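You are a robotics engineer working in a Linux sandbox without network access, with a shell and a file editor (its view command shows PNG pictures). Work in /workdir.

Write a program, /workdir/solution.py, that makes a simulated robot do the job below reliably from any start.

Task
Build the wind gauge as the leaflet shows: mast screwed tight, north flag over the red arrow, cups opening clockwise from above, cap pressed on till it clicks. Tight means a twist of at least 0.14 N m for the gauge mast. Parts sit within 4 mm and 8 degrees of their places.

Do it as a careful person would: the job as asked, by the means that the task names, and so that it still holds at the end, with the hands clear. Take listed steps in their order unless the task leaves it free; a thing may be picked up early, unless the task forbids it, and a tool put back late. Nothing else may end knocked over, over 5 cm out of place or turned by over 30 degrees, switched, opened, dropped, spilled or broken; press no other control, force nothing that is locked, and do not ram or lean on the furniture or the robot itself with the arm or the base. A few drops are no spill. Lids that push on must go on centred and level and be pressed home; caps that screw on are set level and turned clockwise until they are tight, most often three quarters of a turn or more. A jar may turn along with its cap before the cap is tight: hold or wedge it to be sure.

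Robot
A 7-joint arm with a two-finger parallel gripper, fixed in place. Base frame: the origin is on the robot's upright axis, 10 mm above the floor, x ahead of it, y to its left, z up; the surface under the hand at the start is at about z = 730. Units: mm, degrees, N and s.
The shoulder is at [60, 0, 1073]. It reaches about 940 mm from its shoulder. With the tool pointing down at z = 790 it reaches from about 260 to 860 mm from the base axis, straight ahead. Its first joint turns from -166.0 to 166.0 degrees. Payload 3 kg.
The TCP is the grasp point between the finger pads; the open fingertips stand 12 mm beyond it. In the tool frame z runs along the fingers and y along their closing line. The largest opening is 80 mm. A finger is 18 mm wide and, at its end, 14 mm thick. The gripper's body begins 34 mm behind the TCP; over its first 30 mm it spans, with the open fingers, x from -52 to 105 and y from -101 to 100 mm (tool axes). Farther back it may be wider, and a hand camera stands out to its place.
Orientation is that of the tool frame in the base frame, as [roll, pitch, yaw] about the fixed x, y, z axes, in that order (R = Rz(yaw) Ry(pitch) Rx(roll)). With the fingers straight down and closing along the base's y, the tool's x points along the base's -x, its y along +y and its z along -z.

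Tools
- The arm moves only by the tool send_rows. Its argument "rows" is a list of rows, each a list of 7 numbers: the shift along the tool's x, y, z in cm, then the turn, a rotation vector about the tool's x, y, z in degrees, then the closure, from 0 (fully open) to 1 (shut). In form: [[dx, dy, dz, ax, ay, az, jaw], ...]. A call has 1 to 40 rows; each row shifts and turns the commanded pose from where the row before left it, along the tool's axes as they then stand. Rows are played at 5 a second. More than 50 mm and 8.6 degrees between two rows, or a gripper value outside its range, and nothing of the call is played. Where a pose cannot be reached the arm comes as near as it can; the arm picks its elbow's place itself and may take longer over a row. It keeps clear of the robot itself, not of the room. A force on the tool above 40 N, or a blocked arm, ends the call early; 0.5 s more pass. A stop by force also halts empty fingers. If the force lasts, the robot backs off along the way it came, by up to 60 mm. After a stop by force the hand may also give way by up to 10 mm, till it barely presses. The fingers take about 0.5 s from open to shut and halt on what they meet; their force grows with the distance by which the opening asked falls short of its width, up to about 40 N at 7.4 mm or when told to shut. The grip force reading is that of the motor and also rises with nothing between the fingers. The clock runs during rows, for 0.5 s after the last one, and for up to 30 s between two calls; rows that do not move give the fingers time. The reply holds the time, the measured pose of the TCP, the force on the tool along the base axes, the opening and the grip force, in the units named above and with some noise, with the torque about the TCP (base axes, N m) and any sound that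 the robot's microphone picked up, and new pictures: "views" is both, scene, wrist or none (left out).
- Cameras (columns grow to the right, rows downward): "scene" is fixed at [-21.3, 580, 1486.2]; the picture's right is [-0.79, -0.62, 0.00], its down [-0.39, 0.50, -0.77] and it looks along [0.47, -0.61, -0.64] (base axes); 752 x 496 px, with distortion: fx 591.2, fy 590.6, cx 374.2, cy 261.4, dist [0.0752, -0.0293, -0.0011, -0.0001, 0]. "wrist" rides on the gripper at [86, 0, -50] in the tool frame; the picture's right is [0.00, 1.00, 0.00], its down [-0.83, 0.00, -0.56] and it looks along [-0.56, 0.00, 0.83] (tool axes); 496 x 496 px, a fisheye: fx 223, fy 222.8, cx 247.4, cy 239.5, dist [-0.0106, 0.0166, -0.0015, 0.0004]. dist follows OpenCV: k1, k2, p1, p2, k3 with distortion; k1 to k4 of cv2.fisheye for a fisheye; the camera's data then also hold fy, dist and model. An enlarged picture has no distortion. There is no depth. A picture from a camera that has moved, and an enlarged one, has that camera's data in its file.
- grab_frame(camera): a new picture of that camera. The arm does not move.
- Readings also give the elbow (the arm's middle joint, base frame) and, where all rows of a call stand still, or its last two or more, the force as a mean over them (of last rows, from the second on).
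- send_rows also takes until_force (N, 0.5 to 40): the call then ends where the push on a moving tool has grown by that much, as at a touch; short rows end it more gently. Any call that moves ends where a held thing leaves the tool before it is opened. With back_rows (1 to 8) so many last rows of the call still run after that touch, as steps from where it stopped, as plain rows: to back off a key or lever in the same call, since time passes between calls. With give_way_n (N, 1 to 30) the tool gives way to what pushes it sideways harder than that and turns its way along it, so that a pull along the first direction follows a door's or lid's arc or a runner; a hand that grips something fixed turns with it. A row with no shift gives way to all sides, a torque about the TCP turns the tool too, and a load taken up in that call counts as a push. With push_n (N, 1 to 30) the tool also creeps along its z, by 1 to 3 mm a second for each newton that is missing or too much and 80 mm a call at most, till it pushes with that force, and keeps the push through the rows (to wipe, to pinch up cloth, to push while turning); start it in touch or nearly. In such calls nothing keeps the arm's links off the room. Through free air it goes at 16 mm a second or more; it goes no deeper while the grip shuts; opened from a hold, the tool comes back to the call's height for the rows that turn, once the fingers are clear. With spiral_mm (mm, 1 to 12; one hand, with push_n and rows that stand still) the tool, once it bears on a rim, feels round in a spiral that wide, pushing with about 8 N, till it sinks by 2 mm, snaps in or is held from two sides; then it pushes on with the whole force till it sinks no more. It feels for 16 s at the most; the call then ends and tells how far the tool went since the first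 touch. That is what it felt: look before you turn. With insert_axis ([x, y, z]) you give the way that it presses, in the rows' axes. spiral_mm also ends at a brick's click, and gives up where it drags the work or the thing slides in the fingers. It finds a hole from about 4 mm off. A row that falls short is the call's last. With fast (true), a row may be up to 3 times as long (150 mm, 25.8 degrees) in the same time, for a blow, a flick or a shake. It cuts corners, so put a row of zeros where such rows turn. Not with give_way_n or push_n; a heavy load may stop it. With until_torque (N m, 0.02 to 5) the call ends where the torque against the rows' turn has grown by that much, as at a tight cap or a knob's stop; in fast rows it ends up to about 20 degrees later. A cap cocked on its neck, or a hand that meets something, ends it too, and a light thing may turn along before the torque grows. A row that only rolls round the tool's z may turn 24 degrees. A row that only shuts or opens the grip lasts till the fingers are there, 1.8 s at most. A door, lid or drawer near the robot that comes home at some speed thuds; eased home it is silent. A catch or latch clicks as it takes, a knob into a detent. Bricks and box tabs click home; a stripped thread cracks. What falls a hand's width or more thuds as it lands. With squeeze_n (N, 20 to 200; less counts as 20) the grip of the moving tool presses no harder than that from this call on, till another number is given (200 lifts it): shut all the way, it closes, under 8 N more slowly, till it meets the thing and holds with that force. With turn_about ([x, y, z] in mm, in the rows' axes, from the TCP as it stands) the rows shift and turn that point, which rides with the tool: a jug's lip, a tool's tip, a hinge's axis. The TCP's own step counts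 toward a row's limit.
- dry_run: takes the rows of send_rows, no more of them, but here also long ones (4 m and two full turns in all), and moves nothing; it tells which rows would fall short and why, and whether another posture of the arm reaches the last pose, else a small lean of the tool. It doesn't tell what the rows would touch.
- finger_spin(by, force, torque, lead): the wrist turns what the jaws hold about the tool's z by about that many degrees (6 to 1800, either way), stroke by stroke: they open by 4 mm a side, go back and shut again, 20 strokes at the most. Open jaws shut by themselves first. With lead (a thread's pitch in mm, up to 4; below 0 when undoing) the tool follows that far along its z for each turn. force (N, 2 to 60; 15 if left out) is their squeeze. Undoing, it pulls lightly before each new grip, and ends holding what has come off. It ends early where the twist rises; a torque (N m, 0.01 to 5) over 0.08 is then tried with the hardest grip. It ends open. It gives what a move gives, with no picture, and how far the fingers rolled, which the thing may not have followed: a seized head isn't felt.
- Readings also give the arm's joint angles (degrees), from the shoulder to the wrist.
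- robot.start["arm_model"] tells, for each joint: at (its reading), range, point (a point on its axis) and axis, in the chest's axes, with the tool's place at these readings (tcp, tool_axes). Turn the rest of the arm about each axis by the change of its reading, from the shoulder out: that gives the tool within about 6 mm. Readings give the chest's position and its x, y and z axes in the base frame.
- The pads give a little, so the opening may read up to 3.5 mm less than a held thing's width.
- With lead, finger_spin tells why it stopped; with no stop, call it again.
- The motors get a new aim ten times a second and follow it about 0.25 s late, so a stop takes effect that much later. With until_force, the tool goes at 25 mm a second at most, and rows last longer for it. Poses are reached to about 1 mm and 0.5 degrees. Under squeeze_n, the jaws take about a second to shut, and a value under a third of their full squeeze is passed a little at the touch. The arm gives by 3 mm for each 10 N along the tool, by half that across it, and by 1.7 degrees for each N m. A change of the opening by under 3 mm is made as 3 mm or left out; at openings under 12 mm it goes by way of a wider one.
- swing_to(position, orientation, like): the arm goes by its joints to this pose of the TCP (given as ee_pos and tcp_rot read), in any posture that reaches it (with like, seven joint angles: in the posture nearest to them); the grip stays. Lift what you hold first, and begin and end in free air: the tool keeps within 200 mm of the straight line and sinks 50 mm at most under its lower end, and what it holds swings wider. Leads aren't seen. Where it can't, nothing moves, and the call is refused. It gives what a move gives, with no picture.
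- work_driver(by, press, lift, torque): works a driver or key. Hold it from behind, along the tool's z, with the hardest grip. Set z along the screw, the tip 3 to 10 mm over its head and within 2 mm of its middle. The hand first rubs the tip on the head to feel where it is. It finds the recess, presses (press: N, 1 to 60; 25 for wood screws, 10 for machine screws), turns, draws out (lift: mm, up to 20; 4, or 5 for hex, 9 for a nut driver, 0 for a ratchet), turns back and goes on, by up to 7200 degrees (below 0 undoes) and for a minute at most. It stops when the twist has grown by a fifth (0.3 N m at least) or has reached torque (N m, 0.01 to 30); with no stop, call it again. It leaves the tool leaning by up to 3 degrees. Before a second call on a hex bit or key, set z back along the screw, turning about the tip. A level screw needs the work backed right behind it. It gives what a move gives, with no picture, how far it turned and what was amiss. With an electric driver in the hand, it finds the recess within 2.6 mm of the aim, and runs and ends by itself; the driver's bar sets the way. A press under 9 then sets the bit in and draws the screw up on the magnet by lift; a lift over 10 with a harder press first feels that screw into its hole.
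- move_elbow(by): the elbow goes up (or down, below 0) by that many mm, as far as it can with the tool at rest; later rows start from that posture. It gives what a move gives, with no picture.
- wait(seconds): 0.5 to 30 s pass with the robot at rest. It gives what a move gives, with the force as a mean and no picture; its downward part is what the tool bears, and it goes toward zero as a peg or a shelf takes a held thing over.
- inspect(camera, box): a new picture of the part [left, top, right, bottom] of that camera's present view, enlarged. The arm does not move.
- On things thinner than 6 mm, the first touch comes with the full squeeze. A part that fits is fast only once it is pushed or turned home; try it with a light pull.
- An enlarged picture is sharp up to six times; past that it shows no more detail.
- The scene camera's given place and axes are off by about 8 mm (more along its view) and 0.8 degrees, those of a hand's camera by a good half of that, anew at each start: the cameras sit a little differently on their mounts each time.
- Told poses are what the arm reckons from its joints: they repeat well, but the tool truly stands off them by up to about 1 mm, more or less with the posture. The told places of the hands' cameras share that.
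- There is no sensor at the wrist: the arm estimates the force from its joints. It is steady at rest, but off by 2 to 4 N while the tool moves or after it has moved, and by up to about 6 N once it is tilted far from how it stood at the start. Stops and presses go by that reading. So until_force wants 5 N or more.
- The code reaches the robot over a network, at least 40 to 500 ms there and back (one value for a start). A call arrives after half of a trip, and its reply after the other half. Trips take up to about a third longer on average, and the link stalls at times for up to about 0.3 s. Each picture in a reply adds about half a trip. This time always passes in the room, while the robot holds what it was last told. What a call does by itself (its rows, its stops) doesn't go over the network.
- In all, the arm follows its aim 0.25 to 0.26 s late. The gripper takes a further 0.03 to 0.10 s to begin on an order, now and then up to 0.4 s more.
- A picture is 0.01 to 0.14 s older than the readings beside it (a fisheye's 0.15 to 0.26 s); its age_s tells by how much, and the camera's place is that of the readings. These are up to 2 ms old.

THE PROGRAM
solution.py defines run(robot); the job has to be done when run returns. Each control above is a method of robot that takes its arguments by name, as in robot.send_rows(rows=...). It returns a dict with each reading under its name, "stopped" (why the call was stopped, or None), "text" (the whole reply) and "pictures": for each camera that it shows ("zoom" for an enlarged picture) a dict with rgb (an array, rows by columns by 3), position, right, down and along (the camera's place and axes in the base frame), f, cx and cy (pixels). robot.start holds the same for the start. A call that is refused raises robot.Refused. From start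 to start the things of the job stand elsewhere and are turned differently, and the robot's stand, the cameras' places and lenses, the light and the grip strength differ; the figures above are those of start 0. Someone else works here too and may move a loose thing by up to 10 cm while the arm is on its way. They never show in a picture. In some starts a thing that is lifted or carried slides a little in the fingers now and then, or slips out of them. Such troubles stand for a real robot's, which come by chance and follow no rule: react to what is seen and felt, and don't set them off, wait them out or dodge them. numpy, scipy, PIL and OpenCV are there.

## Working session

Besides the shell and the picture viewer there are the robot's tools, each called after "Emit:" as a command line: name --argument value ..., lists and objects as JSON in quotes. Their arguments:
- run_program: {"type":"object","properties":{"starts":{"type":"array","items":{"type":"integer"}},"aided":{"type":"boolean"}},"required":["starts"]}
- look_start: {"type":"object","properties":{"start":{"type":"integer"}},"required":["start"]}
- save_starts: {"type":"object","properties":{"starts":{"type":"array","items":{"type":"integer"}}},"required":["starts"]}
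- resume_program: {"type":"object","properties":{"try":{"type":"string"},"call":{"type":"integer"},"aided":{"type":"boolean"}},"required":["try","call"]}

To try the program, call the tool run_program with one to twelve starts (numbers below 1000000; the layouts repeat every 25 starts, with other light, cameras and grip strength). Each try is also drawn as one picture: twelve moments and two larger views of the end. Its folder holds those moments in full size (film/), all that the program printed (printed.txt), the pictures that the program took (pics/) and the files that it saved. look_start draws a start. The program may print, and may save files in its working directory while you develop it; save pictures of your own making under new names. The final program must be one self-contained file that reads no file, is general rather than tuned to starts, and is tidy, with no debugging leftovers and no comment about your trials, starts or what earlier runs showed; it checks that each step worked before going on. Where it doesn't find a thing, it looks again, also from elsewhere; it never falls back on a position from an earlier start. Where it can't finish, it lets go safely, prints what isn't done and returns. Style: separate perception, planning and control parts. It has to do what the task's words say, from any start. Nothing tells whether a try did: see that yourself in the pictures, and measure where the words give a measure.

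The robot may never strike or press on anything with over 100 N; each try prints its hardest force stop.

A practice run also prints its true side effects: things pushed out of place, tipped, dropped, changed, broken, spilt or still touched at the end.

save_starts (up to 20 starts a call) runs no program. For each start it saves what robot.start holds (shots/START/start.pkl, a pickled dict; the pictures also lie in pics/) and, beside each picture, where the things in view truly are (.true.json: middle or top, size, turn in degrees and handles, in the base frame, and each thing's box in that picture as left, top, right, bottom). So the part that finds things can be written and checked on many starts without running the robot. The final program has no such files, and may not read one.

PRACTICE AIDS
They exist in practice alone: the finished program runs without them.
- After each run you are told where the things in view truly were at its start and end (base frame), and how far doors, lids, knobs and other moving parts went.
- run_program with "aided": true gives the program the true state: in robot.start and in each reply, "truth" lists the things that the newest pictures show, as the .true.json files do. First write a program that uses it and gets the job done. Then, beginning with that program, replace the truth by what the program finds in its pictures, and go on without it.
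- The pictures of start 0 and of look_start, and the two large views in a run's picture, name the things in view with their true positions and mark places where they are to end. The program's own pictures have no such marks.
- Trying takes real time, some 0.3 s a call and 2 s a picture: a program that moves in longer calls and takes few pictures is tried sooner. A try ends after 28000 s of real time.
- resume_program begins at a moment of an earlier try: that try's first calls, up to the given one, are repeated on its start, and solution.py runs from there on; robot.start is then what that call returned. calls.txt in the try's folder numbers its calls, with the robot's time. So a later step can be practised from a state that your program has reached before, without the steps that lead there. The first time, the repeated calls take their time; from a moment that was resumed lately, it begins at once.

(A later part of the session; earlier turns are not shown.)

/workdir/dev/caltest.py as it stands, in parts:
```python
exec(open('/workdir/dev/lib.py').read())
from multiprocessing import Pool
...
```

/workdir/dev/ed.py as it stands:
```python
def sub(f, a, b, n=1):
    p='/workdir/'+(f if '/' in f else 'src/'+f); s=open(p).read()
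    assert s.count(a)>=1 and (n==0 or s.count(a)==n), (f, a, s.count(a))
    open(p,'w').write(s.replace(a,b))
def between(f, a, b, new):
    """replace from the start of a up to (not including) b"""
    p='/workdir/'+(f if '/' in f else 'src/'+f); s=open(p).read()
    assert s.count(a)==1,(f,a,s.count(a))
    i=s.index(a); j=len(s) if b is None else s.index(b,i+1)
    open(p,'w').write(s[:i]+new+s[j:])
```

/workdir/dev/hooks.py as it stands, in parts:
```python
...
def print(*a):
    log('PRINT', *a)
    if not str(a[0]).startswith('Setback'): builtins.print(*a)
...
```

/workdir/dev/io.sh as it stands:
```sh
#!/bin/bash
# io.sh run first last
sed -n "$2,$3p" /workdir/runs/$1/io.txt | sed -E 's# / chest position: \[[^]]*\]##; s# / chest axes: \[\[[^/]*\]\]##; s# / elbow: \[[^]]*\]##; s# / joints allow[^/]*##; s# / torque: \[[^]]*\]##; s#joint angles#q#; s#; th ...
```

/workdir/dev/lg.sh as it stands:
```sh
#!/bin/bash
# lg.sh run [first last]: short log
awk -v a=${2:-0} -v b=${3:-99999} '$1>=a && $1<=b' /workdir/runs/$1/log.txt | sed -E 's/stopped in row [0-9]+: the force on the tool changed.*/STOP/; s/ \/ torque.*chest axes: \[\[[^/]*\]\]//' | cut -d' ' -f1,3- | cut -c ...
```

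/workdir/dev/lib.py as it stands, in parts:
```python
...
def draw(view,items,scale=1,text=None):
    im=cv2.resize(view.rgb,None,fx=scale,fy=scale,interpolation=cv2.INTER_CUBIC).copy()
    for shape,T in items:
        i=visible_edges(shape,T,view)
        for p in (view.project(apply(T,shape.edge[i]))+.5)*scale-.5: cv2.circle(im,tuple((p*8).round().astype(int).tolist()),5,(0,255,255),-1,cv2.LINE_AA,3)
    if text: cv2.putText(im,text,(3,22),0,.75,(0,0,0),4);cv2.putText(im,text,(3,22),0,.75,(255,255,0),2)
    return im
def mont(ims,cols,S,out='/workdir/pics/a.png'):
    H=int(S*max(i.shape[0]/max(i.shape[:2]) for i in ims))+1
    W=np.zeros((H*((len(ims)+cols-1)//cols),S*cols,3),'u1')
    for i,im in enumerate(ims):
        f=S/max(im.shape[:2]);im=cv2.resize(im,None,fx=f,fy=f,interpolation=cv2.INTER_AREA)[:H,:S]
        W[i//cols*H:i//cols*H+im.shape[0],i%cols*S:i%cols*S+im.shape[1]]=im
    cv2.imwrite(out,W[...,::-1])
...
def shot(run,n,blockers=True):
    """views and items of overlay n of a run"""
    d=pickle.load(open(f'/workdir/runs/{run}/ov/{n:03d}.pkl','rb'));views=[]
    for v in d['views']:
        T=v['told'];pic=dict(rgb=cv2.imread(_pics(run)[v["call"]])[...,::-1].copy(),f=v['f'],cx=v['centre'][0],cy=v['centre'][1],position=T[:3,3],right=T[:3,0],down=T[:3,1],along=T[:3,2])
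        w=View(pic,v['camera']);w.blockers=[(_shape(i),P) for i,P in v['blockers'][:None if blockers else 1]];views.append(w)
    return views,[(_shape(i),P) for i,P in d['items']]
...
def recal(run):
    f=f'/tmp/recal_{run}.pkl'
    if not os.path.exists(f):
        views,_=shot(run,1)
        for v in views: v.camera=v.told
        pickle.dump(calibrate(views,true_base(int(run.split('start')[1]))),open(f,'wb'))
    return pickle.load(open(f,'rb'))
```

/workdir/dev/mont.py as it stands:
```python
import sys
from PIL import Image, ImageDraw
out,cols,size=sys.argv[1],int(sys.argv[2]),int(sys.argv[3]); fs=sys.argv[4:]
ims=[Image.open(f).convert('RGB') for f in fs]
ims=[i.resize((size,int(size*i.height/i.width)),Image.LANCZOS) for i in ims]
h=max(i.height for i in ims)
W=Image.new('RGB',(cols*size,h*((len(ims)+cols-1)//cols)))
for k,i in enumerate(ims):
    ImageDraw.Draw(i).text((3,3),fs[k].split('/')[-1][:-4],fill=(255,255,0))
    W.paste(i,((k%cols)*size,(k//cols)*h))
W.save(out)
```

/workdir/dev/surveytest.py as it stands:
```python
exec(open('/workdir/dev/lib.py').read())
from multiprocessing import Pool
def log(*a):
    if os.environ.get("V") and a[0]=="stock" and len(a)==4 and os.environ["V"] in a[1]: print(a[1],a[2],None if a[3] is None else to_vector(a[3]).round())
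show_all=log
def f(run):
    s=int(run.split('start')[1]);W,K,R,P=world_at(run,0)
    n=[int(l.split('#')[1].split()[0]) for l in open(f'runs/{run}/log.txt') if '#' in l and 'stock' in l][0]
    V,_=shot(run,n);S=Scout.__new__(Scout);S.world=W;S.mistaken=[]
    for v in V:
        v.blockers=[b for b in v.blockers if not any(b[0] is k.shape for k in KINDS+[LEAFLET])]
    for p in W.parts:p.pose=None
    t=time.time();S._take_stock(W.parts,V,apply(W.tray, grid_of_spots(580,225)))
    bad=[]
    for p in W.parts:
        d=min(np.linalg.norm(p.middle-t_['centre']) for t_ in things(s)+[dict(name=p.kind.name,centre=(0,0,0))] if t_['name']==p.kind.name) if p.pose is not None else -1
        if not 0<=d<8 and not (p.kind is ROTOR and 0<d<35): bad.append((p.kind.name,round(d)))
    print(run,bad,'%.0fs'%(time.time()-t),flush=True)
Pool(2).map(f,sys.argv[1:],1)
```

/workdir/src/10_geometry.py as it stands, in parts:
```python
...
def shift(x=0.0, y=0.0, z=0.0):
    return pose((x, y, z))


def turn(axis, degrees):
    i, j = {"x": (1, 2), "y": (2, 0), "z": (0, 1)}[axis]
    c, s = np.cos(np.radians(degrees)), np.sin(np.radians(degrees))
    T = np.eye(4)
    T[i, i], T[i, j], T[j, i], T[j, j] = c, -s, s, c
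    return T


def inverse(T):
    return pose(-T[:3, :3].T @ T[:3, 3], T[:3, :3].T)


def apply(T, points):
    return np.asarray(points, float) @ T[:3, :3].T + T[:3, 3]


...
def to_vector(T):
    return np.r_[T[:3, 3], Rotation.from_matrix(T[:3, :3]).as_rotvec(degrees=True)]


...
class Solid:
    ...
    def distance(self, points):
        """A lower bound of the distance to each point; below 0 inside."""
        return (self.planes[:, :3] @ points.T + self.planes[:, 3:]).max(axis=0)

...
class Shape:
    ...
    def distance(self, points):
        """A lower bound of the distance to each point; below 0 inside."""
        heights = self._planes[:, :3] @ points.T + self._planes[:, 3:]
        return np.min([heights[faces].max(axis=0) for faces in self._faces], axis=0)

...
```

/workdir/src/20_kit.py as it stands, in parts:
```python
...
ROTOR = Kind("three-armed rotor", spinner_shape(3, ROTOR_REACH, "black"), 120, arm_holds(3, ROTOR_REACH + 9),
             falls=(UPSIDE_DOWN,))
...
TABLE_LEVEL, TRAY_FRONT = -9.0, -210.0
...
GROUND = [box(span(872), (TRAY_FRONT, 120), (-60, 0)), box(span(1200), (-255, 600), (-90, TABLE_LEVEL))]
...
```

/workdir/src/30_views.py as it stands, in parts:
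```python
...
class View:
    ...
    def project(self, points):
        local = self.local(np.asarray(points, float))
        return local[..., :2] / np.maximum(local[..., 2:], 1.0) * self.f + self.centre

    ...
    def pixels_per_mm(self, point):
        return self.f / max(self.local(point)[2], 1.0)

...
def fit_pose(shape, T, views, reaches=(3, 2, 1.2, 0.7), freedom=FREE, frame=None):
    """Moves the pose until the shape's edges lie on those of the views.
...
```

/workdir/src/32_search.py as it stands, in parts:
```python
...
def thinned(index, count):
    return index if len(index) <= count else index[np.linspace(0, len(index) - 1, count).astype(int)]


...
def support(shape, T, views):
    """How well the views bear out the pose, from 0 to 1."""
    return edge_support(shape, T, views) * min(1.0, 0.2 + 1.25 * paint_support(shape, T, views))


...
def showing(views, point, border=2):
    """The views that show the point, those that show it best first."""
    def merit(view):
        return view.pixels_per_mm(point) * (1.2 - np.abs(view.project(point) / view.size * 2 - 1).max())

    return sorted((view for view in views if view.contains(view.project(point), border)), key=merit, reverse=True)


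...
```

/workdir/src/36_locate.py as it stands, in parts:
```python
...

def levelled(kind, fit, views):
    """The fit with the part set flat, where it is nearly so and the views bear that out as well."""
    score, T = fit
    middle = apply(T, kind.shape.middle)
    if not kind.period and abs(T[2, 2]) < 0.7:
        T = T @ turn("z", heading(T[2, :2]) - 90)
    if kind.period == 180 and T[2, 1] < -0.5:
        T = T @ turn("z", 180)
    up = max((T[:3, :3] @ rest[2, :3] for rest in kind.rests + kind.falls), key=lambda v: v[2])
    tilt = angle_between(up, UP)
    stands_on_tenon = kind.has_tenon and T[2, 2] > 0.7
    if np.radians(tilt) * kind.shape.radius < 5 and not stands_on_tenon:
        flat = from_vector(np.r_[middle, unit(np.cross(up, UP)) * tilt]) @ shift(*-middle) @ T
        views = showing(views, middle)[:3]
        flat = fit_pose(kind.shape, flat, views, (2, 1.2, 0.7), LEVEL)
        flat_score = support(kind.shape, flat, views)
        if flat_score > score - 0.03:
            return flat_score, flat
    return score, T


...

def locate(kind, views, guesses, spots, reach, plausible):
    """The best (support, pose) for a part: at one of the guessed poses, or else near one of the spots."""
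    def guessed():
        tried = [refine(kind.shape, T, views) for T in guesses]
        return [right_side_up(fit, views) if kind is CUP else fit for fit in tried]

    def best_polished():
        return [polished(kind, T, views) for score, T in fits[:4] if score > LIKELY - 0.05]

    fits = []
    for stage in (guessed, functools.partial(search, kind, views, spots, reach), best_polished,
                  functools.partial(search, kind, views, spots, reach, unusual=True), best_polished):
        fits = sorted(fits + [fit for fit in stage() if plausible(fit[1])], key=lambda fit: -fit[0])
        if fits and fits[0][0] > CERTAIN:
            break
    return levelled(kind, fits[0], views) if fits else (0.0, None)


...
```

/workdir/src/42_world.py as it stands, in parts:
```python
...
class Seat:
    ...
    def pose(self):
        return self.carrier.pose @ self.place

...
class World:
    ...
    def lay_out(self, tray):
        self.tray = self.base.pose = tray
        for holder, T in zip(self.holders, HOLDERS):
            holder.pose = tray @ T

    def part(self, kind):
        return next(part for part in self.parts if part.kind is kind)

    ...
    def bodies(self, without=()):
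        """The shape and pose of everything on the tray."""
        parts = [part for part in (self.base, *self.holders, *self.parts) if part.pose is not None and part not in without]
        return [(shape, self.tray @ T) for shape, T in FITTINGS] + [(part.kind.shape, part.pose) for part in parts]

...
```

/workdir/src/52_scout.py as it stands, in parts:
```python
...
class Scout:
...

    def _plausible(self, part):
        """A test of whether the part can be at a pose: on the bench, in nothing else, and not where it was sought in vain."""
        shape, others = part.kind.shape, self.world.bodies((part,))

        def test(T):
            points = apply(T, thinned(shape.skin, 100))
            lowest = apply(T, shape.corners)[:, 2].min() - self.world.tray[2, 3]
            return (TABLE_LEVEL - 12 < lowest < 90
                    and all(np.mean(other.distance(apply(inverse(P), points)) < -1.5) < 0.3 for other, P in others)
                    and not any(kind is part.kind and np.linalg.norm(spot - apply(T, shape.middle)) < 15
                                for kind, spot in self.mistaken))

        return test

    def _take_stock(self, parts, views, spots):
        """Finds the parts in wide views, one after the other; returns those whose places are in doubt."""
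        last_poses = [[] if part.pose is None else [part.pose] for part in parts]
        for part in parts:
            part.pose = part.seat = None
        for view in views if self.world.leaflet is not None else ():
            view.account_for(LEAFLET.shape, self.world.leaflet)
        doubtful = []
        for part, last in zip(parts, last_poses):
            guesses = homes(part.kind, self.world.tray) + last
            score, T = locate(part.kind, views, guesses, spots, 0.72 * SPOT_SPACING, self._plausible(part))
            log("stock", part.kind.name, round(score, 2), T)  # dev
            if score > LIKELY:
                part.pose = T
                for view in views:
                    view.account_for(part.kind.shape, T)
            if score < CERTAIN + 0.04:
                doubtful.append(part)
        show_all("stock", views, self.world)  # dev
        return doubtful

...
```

```bash
cd /workdir && python3 - <<'EOF'
exec(open('dev/ed.py').read())
sub('36_locate.py','''def levelled(kind, fit, views):
    """The fit with the part set flat, where it is nearly so and the views bear that out as well."""
    score, T = fit
    middle = apply(T, kind.shape.middle)
''','''def levelled(kind, T, views):
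    """(Support, pose) with the part set flat, where it is nearly so and the views bear that out as well."""
    middle = apply(T, kind.shape.middle)
    views = showing(views, middle)[:3]
    score = support(kind.shape, T, views)
''')
sub('36_locate.py','''        views = showing(views, middle)[:3]
        flat = fit_pose''','''        flat = fit_pose''')
sub('36_locate.py','def locate(kind, views, guesses, spots, reach, plausible):','def locate(kind, views, guesses, spots, reach, likelihood):')
sub('36_locate.py','''        fits = sorted(fits + [fit for fit in stage() if plausible(fit[1])], key=lambda fit: -fit[0])
''','''        weighed = [(score * likelihood(T), T) for score, T in stage()]
        fits = sorted(fits + [fit for fit in weighed if fit[0] > 0], key=lambda fit: -fit[0])
''')
sub('36_locate.py','levelled(kind, fits[0], views)','levelled(kind, fits[0][1], views)')
between('52_scout.py','    def _plausible(self, part):','    def _take_stock','''    def _likelihood(self, part):
        """A function that tells how likely a pose is for the part.

        The part has to be on the bench, in nothing else and not where it was sought in vain; it is seldom far off the tray.
        """
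        shape, others = part.kind.shape, self.world.bodies((part,))

        def likelihood(T):
            points, middle = apply(T, thinned(shape.skin, 100)), apply(T, shape.middle)
            lowest = apply(T, shape.corners)[:, 2].min() - self.world.tray[2, 3]
            possible = (TABLE_LEVEL - 12 < lowest < 90
                        and all(np.mean(other.distance(apply(inverse(P), points)) < -1.5) < 0.3 for other, P in others)
                        and not any(kind is part.kind and np.linalg.norm(spot - middle) < 15 for kind, spot in self.mistaken))
            off_tray = GROUND[0].distance(apply(inverse(self.world.tray), [middle]) * (1, 1, 0))[0]
            return possible * np.clip(1.1 - off_tray / 400, 0.75, 1)

        return likelihood

''')
sub('52_scout.py','self._plausible(part)','self._likelihood(part)',2)
sub('dev/surveytest.py',"    for v in V:\n","    E,B=recal(run);W.lay_out(B)\n    for v in V:\n        v.camera=v.told@E\n")
EOF
time python3 dev/surveytest.py 019_start{21,4,5,6,9,10,12,15,16,18,19,22}
```

```text
019_start6 [('north flag', 8)] 38s
019_start4 [] 44s
019_start9 [] 40s
019_start15 [('vane pointer', 18)] 70s
019_start16 [] 48s
019_start18 [] 41s
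019_start22 [('north flag', 10)] 58smultiprocessing.pool.RemoteTraceback: 
"""
Traceback (most recent call last):
  File "/workdir/dev/surveytest.py", line 7, in f
    s=int(run.split('start')[1]);W,K,R,P=world_at(run,0)
                                         ~~~~~~~~^^^^^^^
  File "<string>", line 68, in world_at
IndexError: list index out of range
"""

The above exception was the direct cause of the following exception:

Traceback (most recent call last):
  File "/workdir/dev/surveytest.py", line 21, in <module>
    Pool(2).map(f,sys.argv[1:],1)
    ~~~~~~~~~~~^^^^^^^^^^^^^^^^^^
IndexError: list index out of range

real	3m13.523s
user	5m53.044s
sys	0m0.502s
```

```bash
cd /workdir && dev/lg.sh 019_start21 262 345 | cut -c1-150; dev/lg.sh 019_start21 660 800 | cut -c1-150 | head -40
```

```text
265 #34 examine mast cap 0.90
271 #35 examine north flag 0.83
271 PLAN north flag -> park R c4.7 +0>+0 tcp[0.7 6.1 7.6]
276 #36 hover north flag 0.89 [0.7 -0.1 -1 -0 -0.1 0]
277 PRINT Setback: the fingers met something above the north flag.
284 #37 examine north flag 0.84
284 PLAN north flag -> park R c4.9 +9>+9 tcp[0.6 8.2 7.7]
289 #38 hover north flag 0.83 [-0.1 0.2 0.9 -0 0.2 -0]
290 PRINT Setback: the fingers met something above the north flag.
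297 #39 examine north flag 0.77
297 PLAN north flag -> park R c5.4 +29>+29 tcp[0.6 9.5 8.5]
302 #40 hover north flag 0.88 [-0.1 0.1 0.5 -0 0 -0]
303 PRINT Setback: the fingers met something above the north flag.
310 #41 examine north flag 0.66
310 PLAN north flag -> park R c6.7 +0>+0 tcp[0.7 6 7.6]
315 #42 hover north flag 0.90 [0.4 -0.1 -0.8 -0 -0.1 0]
316 PRINT Setback: the fingers met something above the north flag.
323 #43 examine east flag 0.77
323 PLAN east flag -> holder h2 c2.6 -20>+51 tcp[-0 9.3 1.8]
329 #44 measure holder 0.36 [1.9 3.8 -2.3 13.8 0.1 -0.1]
334 #45 hover east flag 0.61 [-0.5 0.8 -1.7 0 -0.9 -0.3]
337 shut 19.40 20.00 [0.4 0.6 -0.3 0 0.2 -0.1]
340 #46 held east flag 0.92 [0.8 -0.2 -1.5 -1 0 -0.4] 19.40
340 PRINT Setback: the east flag can't be brought to its place in this grip.
665 #92 measure south flag 0.69 [-0.3 2.2 2.6 3.3 -2.7 0.5]
665 PLAN south flag -> holder h1 c0.8 -5>-6 tcp[0.3 -0 33]
672 #93 measure holder 0.42 [0.8 2.1 0.3 1.7 -0.3 1.2]
678 #94 hover south flag 0.23 [-1.4 1 0 -0.1 -0.1 -1.5]
678 PRINT Setback: the south flag is no longer where it lay.
685 #95 measure compass cross 0.68 [0.8 -0.1 0.3 -1.2 0.1 0.1]
691 #96 measure south flag 0.91 [0.1 -1.3 -3 -3.7 2.8 -0.6]
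691 PLAN south flag -> holder h1 c1.7 -25>-24 tcp[1.3 0 32.7]
698 #97 measure holder 0.38 [0.8 3.6 -2.4 15.6 0 -0.4]
704 #98 hover south flag 0.49 [0.1 0.6 0 0 0 -0.1]
707 shut 1.60 1.60 [0.7 -0.1 0.2 -0.1 0.2 0.1]
710 #99 held south flag 0.57 [-0.1 -0.1 -0.3 -0.3 -0.5 -0.2] 1.60
715 #100 held south flag 0.70 [-0.3 0 -0.5 -0.1 -3.5 0.5] 1.60
715 #101 carrier holder 0.13 [-0 0.2 -0.1 -0 0 0]
718 align [-0.6 -0.3 3.3] 0.42 [-0.3 -0.6 1.4]
719 enter [-0.5 -0 3.3] [-1.3 -1.3 0.7] STOP
722 #102 held south flag 0.70 [-0.1 -0 -0.6 0.1 0.6 0.1] 1.60
722 #103 carrier holder 0.09 [0 0 -0 -0 0 0]
724 align [-0.9 0.3 3.9] 0.53 [-2 0.3 1.9]
725 enter [-1.1 0.4 3.8] [-0.4 0 0.3] STOP
728 #104 held south flag 0.73 [-0.1 -0.1 -0.1 -0 -1.1 0] 1.60
728 #105 carrier holder 0.06 [0 -0 0 -0 -0 -0]
730 align [0.2 -0.3 3.5] 0.68 [-1.5 -1 1.8]
731 enter [-1.1 -0.7 3.4] [-1.1 -0.6 0.6] STOP
734 #106 held south flag 0.79 [-0.2 -0 -0.5 -0 1.6 0.1] 1.60
734 #107 carrier holder 0.08 [0 0 -0 -0 -0 -0]
737 align [-1.1 -0.6 4.2] 0.18 [-1.1 -0.3 -0.2]
738 enter [-0.9 -0.2 4.2] [-0.6 1.1 -0.5] STOP
741 #108 held south flag 0.82 [-0.2 0.2 -0.4 -0 1.6 -0] 1.60
741 #109 carrier holder 0.06 [-0 0 -0 -0 -0 -0]
744 align [-1.3 -0.4 4.6] 0.43 [-3.9 -0.7 6.1]
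745 enter [-1 -0.3 4.6] [0 0 -2.2] STOP
748 #110 held south flag 0.77 [-0.3 -0.3 -0.3 -0 1.1 -0.2] 1.60
748 #111 carrier holder 0.08 [-0 0 -0 -0 -0 -0]
751 align [-0.2 -0.7 3] 0.35 [-1.8 0.2 -0.2]
752 enter [0.3 -0.7 -4.1] [-1.6 -0.8 -0.5] STOP
755 #112 held south flag 0.82 [-0.2 0.3 -0.2 -0.1 0.7 0.1] 1.60
755 #113 carrier holder 0.08 [-0 0 -0 -0 0 0]
757 align [-0.8 -0.2 4.3] 0.62 [-1.1 -0.6 0.8]
758 enter [-0.9 -0 4.4] [-0.9 -0.9 -0.6] STOP
```

```bash
cd /workdir && cat > /tmp/t.py <<'EOF'
exec(open('/workdir/dev/lib.py').read())
run='019_start21'
ims=[]
for n in (44,93,97,36,94,101):
    V,items=shot(run,n)
    for v in V[:2]:
        p=v.project(apply(items[0][1],items[0][0].middle)).astype(int);r=int(v.pixels_per_mm(items[0][1][:3,3])*(22 if n not in(36,94) else 55))
        for it in ([],items)[n not in (44,):]:
            im=draw(v,it,3);a=np.maximum(p-r,0)*3;b=(p+r)*3
            im=im[a[1]:b[1],a[0]:b[0]].copy();cv2.putText(im,str(n),(3,30),0,1,(255,255,0),2);ims.append(im)
mont(ims,4,380)
EOF
python3 /tmp/t.py
```

```text
(no output)
```

View /workdir/pics/a.png

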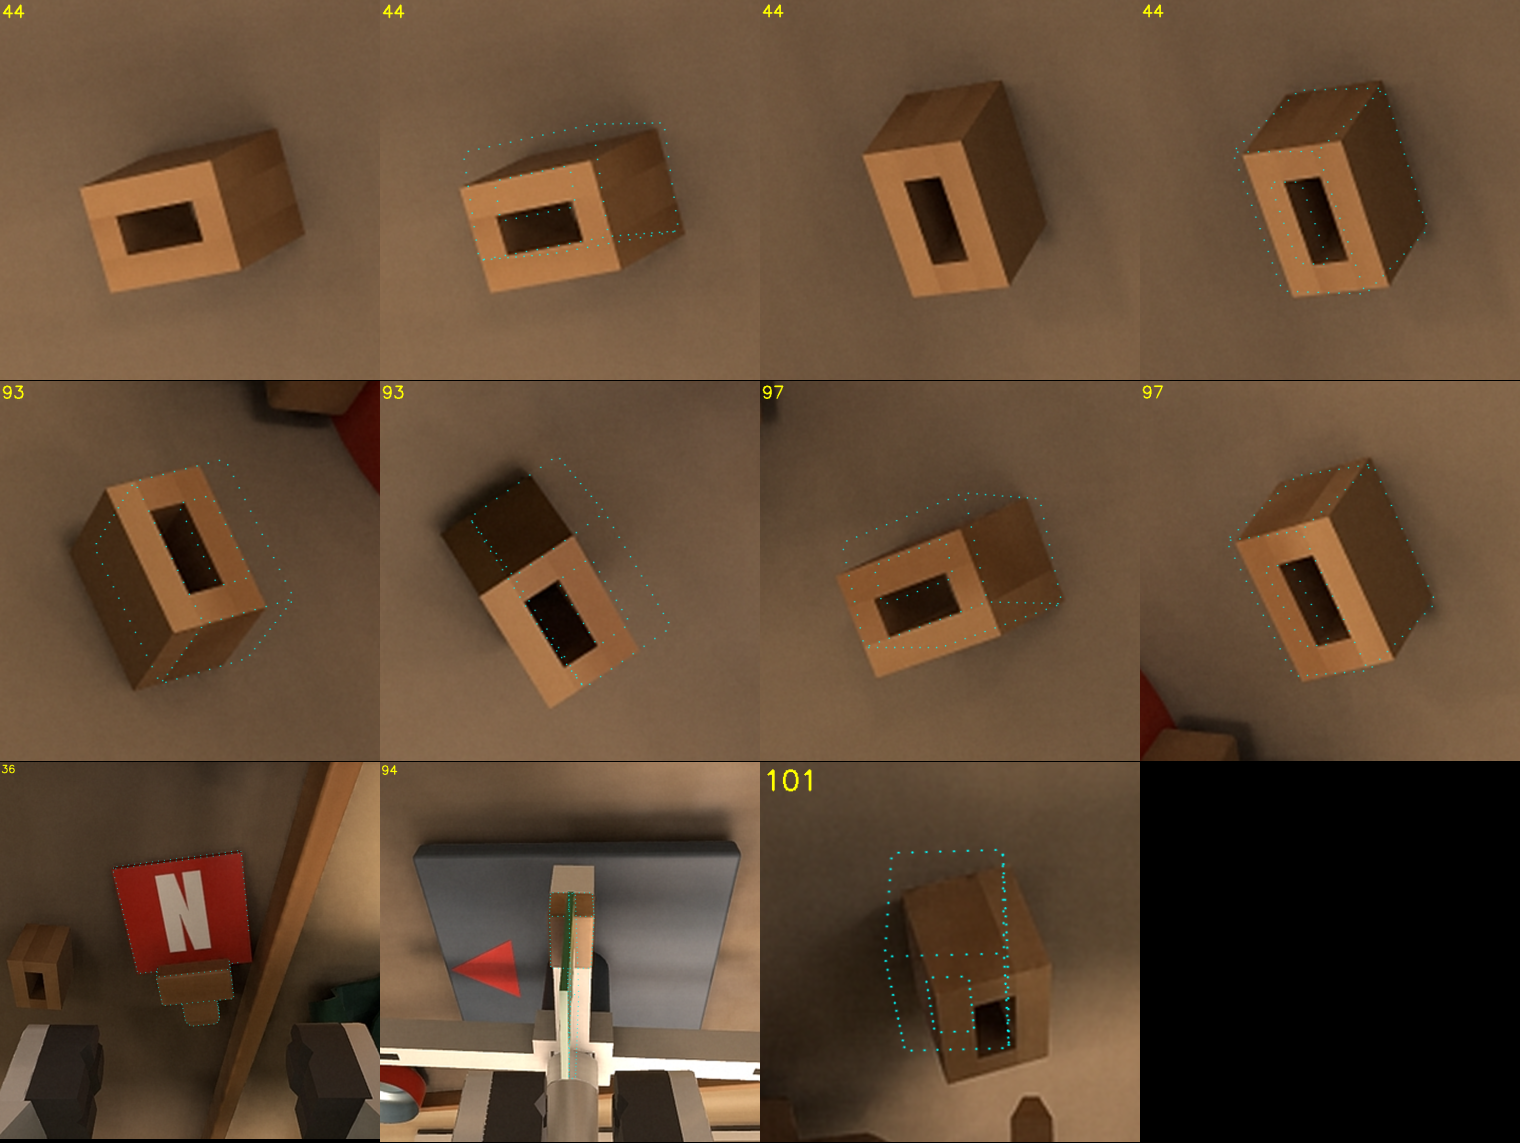

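```bash
cd /workdir && p(){ echo "--- $1"; dev/lg.sh 019_start$1 $2 $3 | cut -c1-125; }; p 4 208 246; p 4 380 432;  p 4 1300 1345; p 19 120 150; p 22 530 560; p 22 765 812
```

```text
--- 4
208 PRINT Setback: the mast doesn't get tight.
216 #25 measure base 0.38 [-1.9 -3.1 -0.4 -2 -0.2 -3.7]
222 #26 measure gauge mast 0.33 [-1.2 -4.2 -1.5 -1.1 0.4 -0]
228 #27 examine gauge mast 0.75
228 PLAN gauge mast -> base h6 c1.2 +0>+2 tcp[-0 -0 147.4]
235 #28 measure base 0.71 [-2.1 -0.3 0.3 2 -0.1 -0.8]
241 #29 hover gauge mast 0.71 [0.4 0.1 -0 -0 0 -0.1]
244 shut 7.60 8 [-0.2 -0.2 -0.5 -0 -0.5 -0.1]
245 PRINT Setback: the gauge mast has not come up with the hand.
--- 4
383 #48 examine south flag 0.68
383 PLAN south flag -> park R c6.2 +0>+0 tcp[-1.7 14.1 26.9]
389 #49 hover south flag 0.52 [-1.1 0 -0.1 0 -2.1 -1.1]
392 shut 0.00 47.08 [0.7 1.4 2.1 -0.1 -0.2 0.1]
393 PRINT Setback: the jaws missed the south flag.
402 #50 examine south flag 0.67
402 PLAN south flag -> park h3 c9.7 -5>-3 tcp[0 8.6 -12.1]
407 #51 hover south flag 0.77 [-0.3 0.1 0.4 -0 0.1 -0]
410 shut 18.70 10.00 [0.1 0.2 1.9 -0.2 0.1 0]
411 PRINT Setback: the jaws missed the south flag.
418 #52 examine south flag 0.77
418 PLAN south flag -> park h2 c11.3 +25>+24 tcp[0 7 -5]
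424 #53 hover south flag 0.58 [-0.6 0.1 0.6 -0 -0.1 0]
427 shut 19.40 20.00 [0.5 -0.3 0.4 0.2 -0.3 0.2]
430 #54 held south flag 0.58 [2.7 0.1 3.8 0 6.7 -0.1] 19.40
--- 4
1300 #201 carrier three-armed rotor 0.53 [0.2 -0.1 0 -0.5 0.3 -0.7]
1303 align [0.2 -0.3 2.5] 0.38 [-1 -0.2 -0.6]
1304 enter [0.2 -0.3 -5.7] [-1.7 -0.6 3.3] STOP
1307 #202 held wind cup 0.56 [-0.3 0 0.1 0 0 -0.1] 56.20
1308 #203 carrier three-armed rotor 0.60 [0 -0.3 -0.1 -0.5 -0.3 1.4]
1309 REFUSED swing_to it found no way there; nothing moved [23.9 -5 -4.9 136.3 117.3 -1.1 -136.6]
1314 #204 held wind cup 0.57 [0.2 0 0.3 -0 0.1 -0.1] 56.20
1315 #205 carrier three-armed rotor 0.66 [0.1 -0.1 -0.1 -0.1 -0 -0.1]
1317 align [-0.6 -0.4 2.5] 0.38 [-1.4 -0.3 1.3]
1318 enter [1.3 0.4 -12.5] [-1.1 0.7 0.5] None
1320 #206 held wind cup 0.59 [-0.2 -0 0 0 -0.3 0.1] 56.20
1321 #207 carrier three-armed rotor 0.75 [-0.1 0.1 -0.1 -0.4 0 0.3]
1322 home [1.5 0.4 -2.7] [-1.3 -0.1 2.7] None
1324 SOUND ['heard: thud, thud']
1331 #208 measure three-armed rotor 0.84 [0.4 0.2 -0.3 -0.5 -0.1 -1.5]
1337 #209 measure wind cup 0.04 [-1.3 -0.6 -0.6 0.1 0.3 -4.8]
1343 #210 examine wind cup 0.77
--- 19
125 #14 examine east flag 0.83
125 PLAN east flag -> park R c3.6 +0>+0 tcp[-0.3 7.5 14.9]
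130 #15 hover east flag 0.92 [-0.1 -0.1 -0 -0 0.1 -0]
133 shut 54.60 56.13 [-0.9 -0 0.5 0.2 -0.1 -0]
134 PRINT Setback: the east flag has not come up with the hand.
148 #16 examine east flag 0.02
--- 22
532 #78 measure gauge mast 0.72 [-0.2 0.4 -0.5 0.1 0.1 0]
538 #79 hover brass bearing 0.62 [0.2 -0.3 -0 0 -0 -0]
541 shut 19.80 22 [-0.1 -0.4 0.3 -0.2 0.1 0.1]
542 PRINT Setback: the brass bearing has not come up with the hand.
552 #80 examine brass bearing 0.67
552 PLAN brass bearing -> gauge mast h9 c3.2 +40>+39 tcp[-1.4 1.4 16]
558 #81 measure gauge mast 0.70 [0.3 -0.3 0.1 -0 -0 0]
--- 22
766 #117 measure gauge mast 0.73 [-0.1 -0.2 0 -0.1 -0 0]
771 #118 hover spacer sleeve 0.82 [0.2 -0.2 -0 0 -0 -0.1]
774 shut 14.80 16 [0.3 -0.5 -0.2 -0 -0.6 0]
777 #119 held spacer sleeve 0.77 [-0.3 -0 -0.1 -0.1 -0.1 -0] 14.80
778 PRINT Setback: the hand met something on its way out.
787 #120 examine spacer sleeve 0.68
787 PLAN spacer sleeve -> park R c3.8 +0>+0 tcp[-4.1 4.9 21.7]
792 #121 hover spacer sleeve 0.79 [-0.2 -0 -0.1 0 -0.1 0]
795 shut 14.40 49.59 [0.2 -0.2 0.4 0 -0 0]
796 PRINT Setback: the spacer sleeve has not come up with the hand.
806 #122 examine spacer sleeve 0.67
806 PLAN spacer sleeve -> gauge mast h6 c2.0 -20>+70 tcp[0 9.5 51]
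812 #123 measure gauge mast 0.73 [-0 0 -0.1 -0.1 0 -0]
```

```bash
cd /workdir && dev/io.sh 019_start19 134 136 | cut -c1-420; dev/io.sh 019_start22 542 542| cut -c1-420; dev/io.sh 019_start22 778 778| cut -c1-420; dev/io.sh 019_start22 796 796| cut -c1-420; dev/lg.sh 019_start4 1235 1300 | cut -c1-110; R=runs/019_start4/ov; python3 dev/mont.py pics/a.png 4 400 $R/201_0.jpg $R/201_1.jpg $R/204_0.jpg $R/205_0.jpg $R/205_1.jpg $R/206_0.jpg $R/207_0.jpg $R/207_1.jpg
```

```text
134 send_rows {'rows': (7, '[-0.1 -0.1 -30 0 0 0]'), 'until_force': 15} -> t: 288.0 / ee_pos: [580.3, 450.6, 766.4] / tcp_rot: [-179.9, 0.0, -134.9] / force: [0.4, 1.1, -1.5] / opening: 41.2 / gripper_force: 0.0 / q: [39.5, 49.1, 1.7, 91.5, -2.2, 39.4, -2.9]/ stopped in row 2: the held thing left the tool
135 send_rows {'rows': (1, '[0 0 0 0 0 0]'), 'squeeze_n': 20.0} -> t: 288.9 / ee_pos: [580.2, 450.5, 766.4] / tcp_rot: [-179.9, 0.0, -134.9] / force: [0.2, 0.9, -1.1] / mean force: [0.2, 0.96, -1.18] / opening: 16.8 / gripper_force: 0.1 / q: [39.4, 49.0, 1.7, 91.6, -2.2, 39.4, -2.9]
136 send_rows {'rows': (7, '[0 -0.1 -72 0 0 0]')} -> t: 291.6 / ee_pos: [580.1, 451.0, 838.7] / tcp_rot: [-179.9, 0.0, -134.9] / force: [0.6, 0.8, -0.9] / opening: 0.0 / gripper_force: 4.3 / q: [39.1, 41.0, 2.1, 93.8, -2.1, 45.3, -2.9]
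542 send_rows {'rows': (7, '[19.3 0 -22.9 0 0 0]'), 'until_force': 15} -> t: 1166.2 / ee_pos: [397.8, 252.6, 803.0] / tcp_rot: [179.8, -40.0, -85.7] / force: [-2.1, -1.9, -1.7] / opening: 0.0 / gripper_force: 23.8 / q: [51.0, 24.0, -4.2, 131.4, -31.7, 58.4, -22.5]/ stopped in row 7: the held thing left the tool
778 send_rows {'rows': (5, '[-6.4 24.4 -50 0 0 0]')} -> t: 1556.9 / ee_pos: [505.0, 199.3, 889.6] / tcp_rot: [-180.0, 0.6, -52.4] / force: [-1.1, -0.4, -0.8] / opening: 0.0 / gripper_force: 23.3 / q: [23.3, 7.6, 0.8, 139.8, 0.9, 32.8, -104.3]/ stopped in row 5: the held thing left the tool
796 send_rows {'rows': (7, '[0 0 -30 0 0 0]'), 'until_force': 15} -> t: 1590.1 / ee_pos: [535.2, 213.2, 789.0] / tcp_rot: [-179.9, 0.0, -90.1] / force: [-1.6, 0.5, -1.2] / opening: 0.0 / gripper_force: 23.3 / q: [22.5, 25.9, 1.4, 132.1, -1.7, 22.0, -64.5]/ stopped in row 6: the held thing left the tool
1235 #186 held wind cup 0.65 [0.1 0.1 0 -0.2 -0 -0] 56.20
1236 #187 carrier three-armed rotor 0.69 [0.1 -0.3 0 0.2 -0 -0.5]
1238 align [0.8 -0.8 3.5] 0.69 [-0.3 0.5 -2.1]
1239 enter [0.1 0.6 -13.7] [-0.3 0.5 -2.1] None
1241 #188 held wind cup 0.65 [0.2 -0.1 -0.2 -0 -0 0] 56.20
1242 #189 carrier three-armed rotor 0.66 [0 0.1 -0 -0.2 0.1 -0.1]
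1243 home [0 0.3 -2.6] [0.5 1.3 0.2] None
1252 #190 measure three-armed rotor 0.86 [-0.4 0.1 -0 0.5 1.7 1.1]
1258 #191 measure wind cup 0.69 [-0.2 0 -1.2 0.2 1 0.1]
1258 MOUNTED wind cup True [0.2 -1.2 1]
1264 #192 examine wind cup 0.69
1264 PLAN wind cup -> three-armed rotor h7 c2.6 +50>-42 tcp[0.6 5.1 40.2]
1270 #193 measure three-armed rotor 0.85 [0.1 0.3 0.1 0.5 0.3 -0.1]
1276 #194 hover wind cup 0.67 [-0 -0.1 -0.7 0 0.1 -0]
1279 shut 56.20 58.00 [0 0.1 0.1 0.2 -0.2 0.2]
1282 #195 held wind cup 0.67 [-0.5 0 -0.2 -0.1 1.1 -0.1] 56.20
1288 #196 held wind cup 0.54 [-0.6 -0.1 0.1 0.1 3.5 0.1] 56.20
1289 #197 carrier three-armed rotor 0.68 [-0.1 -0.5 -0.1 -0.7 -0.5 0.8]
1292 align [-0.1 0.6 3.6] 0.07 [0 -0.6 0.3]
1293 enter [-0.1 0.8 -14.6] [-1.2 -0.6 0.1] None
1295 #198 held wind cup 0.59 [-0.4 0.1 0.3 -0.1 1.4 -0.1] 56.20
1296 #199 carrier three-armed rotor 0.57 [-0.1 -0.3 -0.1 -1 -0.7 4.5]
1299 #200 held wind cup 0.58 [-0.2 0 -0.1 0.1 -0.6 -0.1] 56.20
1300 #201 carrier three-armed rotor 0.53 [0.2 -0.1 0 -0.5 0.3 -0.7]
```

View /workdir/pics/a.png

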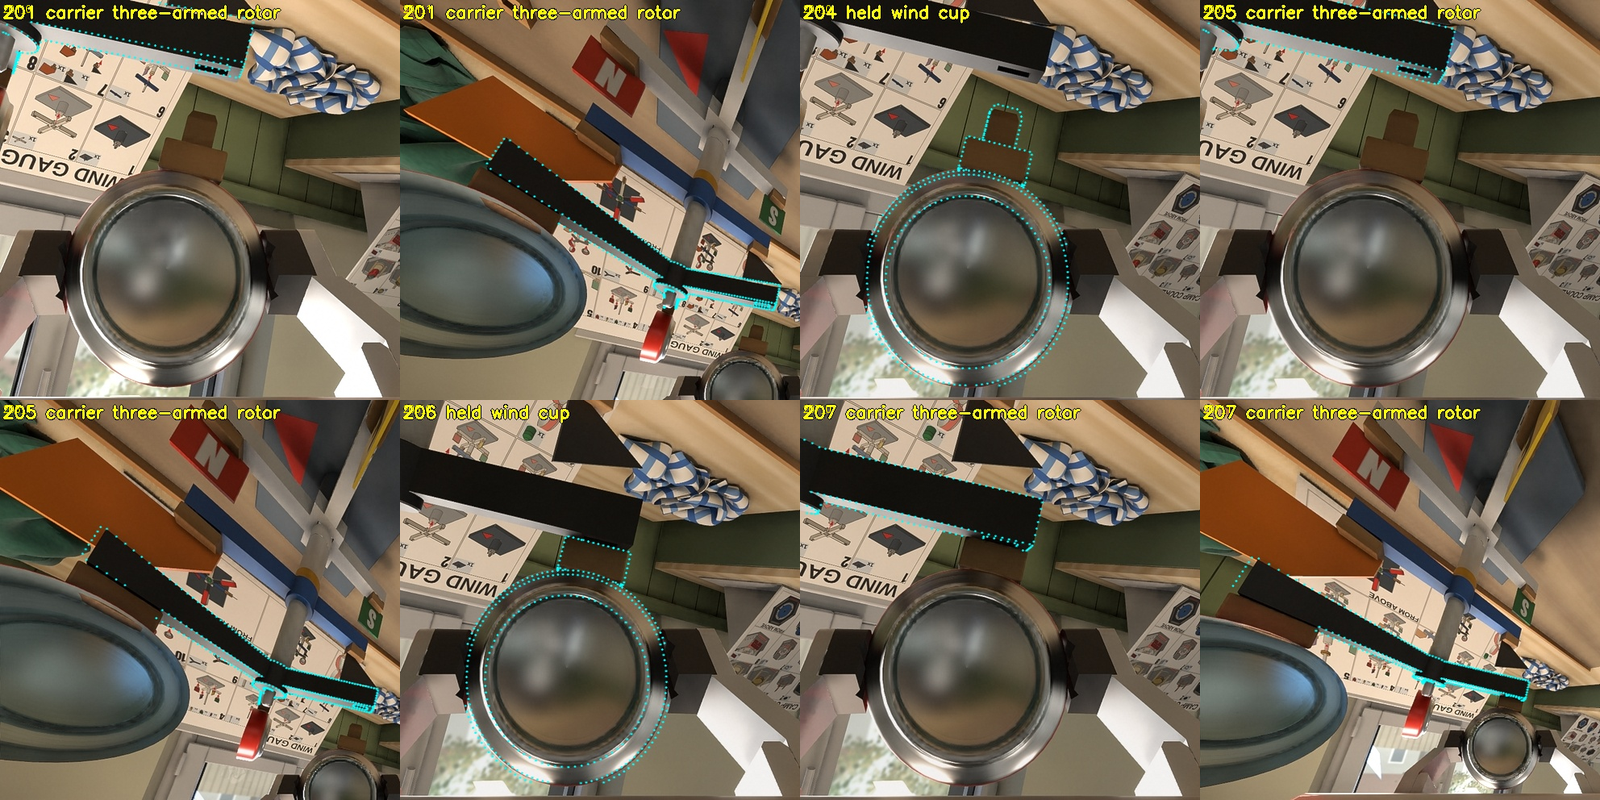

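```bash
cd /workdir && cat > /tmp/t.py <<'EOF'
exec(open('/workdir/dev/lib.py').read())
run='019_start4'
ims=[]
T0=shot(run,193)[1][0][1]
for n in (197,199,201,203,205,207):
    V,items=shot(run,n);T=items[0][1]
    H=shot(run,n-1)[1][0][1]
    v=V[0];p=v.project(H[:3,3]-(0,0,12)).astype(int);r=int(v.pixels_per_mm(H[:3,3])*28)
    im=draw(v,[],2);a=np.maximum(p-r,0)*2;b=(p+r)*2
    im=(255*(im[a[1]:b[1],a[0]:b[0]]/255)**.6).astype('u1');cv2.putText(im,str(n),(3,30),0,1,(255,255,0),2);ims.append(im)
    sc=[]
    for y in range(-8,15,2):
        P=fit_pose(ROTOR.shape,T0@turn('z',y),V,(2.5,1.5,.8,.5),(.5,.5,.2,1,1,.01),pose(T0[:3,3]));sc.append(support(ROTOR.shape,P,V))
    print(n,to_vector(inverse(T0)@T).round(1),(np.array(sc)*100).round().astype(int),min([to_vector(inverse(T0@turn('z',a)@shift(70,0,14))@H) for a in (0,120,240)],key=np.linalg.norm).round(1))
mont(ims,3,420)
EOF
python3 /tmp/t.py
```

```text
197 [-0.1 -0.5 -0.1 -0.7 -0.5  0.8] [16 17 20 26 66 57 46 33 23 18 18 17] [ 1.1  1.5 25.8  3.4 -0.  -0.7]
199 [-0.1 -0.7 -0.2 -1.7 -1.2  5.4] [18 20 23 23 25 29 29 53 45 43 36 38] [ 0.1  1.7 -2.5  1.5  0.9  0.5]
201 [ 0.1 -0.8 -0.2 -2.2 -0.9  4.7] [15 17 17 16 17 25 61 54 48 41 30 18] [ 1.6  0.7 22.5  0.9  1.1  0.7]
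203 [ 0.1 -1.1 -0.3 -2.7 -1.2  6. ] [12 15 16 17 17 16 16 22 27 41 33 32] [ 0.4  7.3 19.6  0.1  2.3  4.4]
205 [ 0.2 -1.2 -0.4 -2.8 -1.2  5.9] [12 14 16 16 17 16 17 23 29 38 31 27] [ 1.3  6.2 20.5  0.2  2.6  6. ]
207 [ 0.1 -1.1 -0.5 -3.2 -1.2  6.2] [13 14 16 17 22 23 21 22 25 28 46 44] [-0.8  4.7 -3.2 -0.1  2.6  6. ]
```

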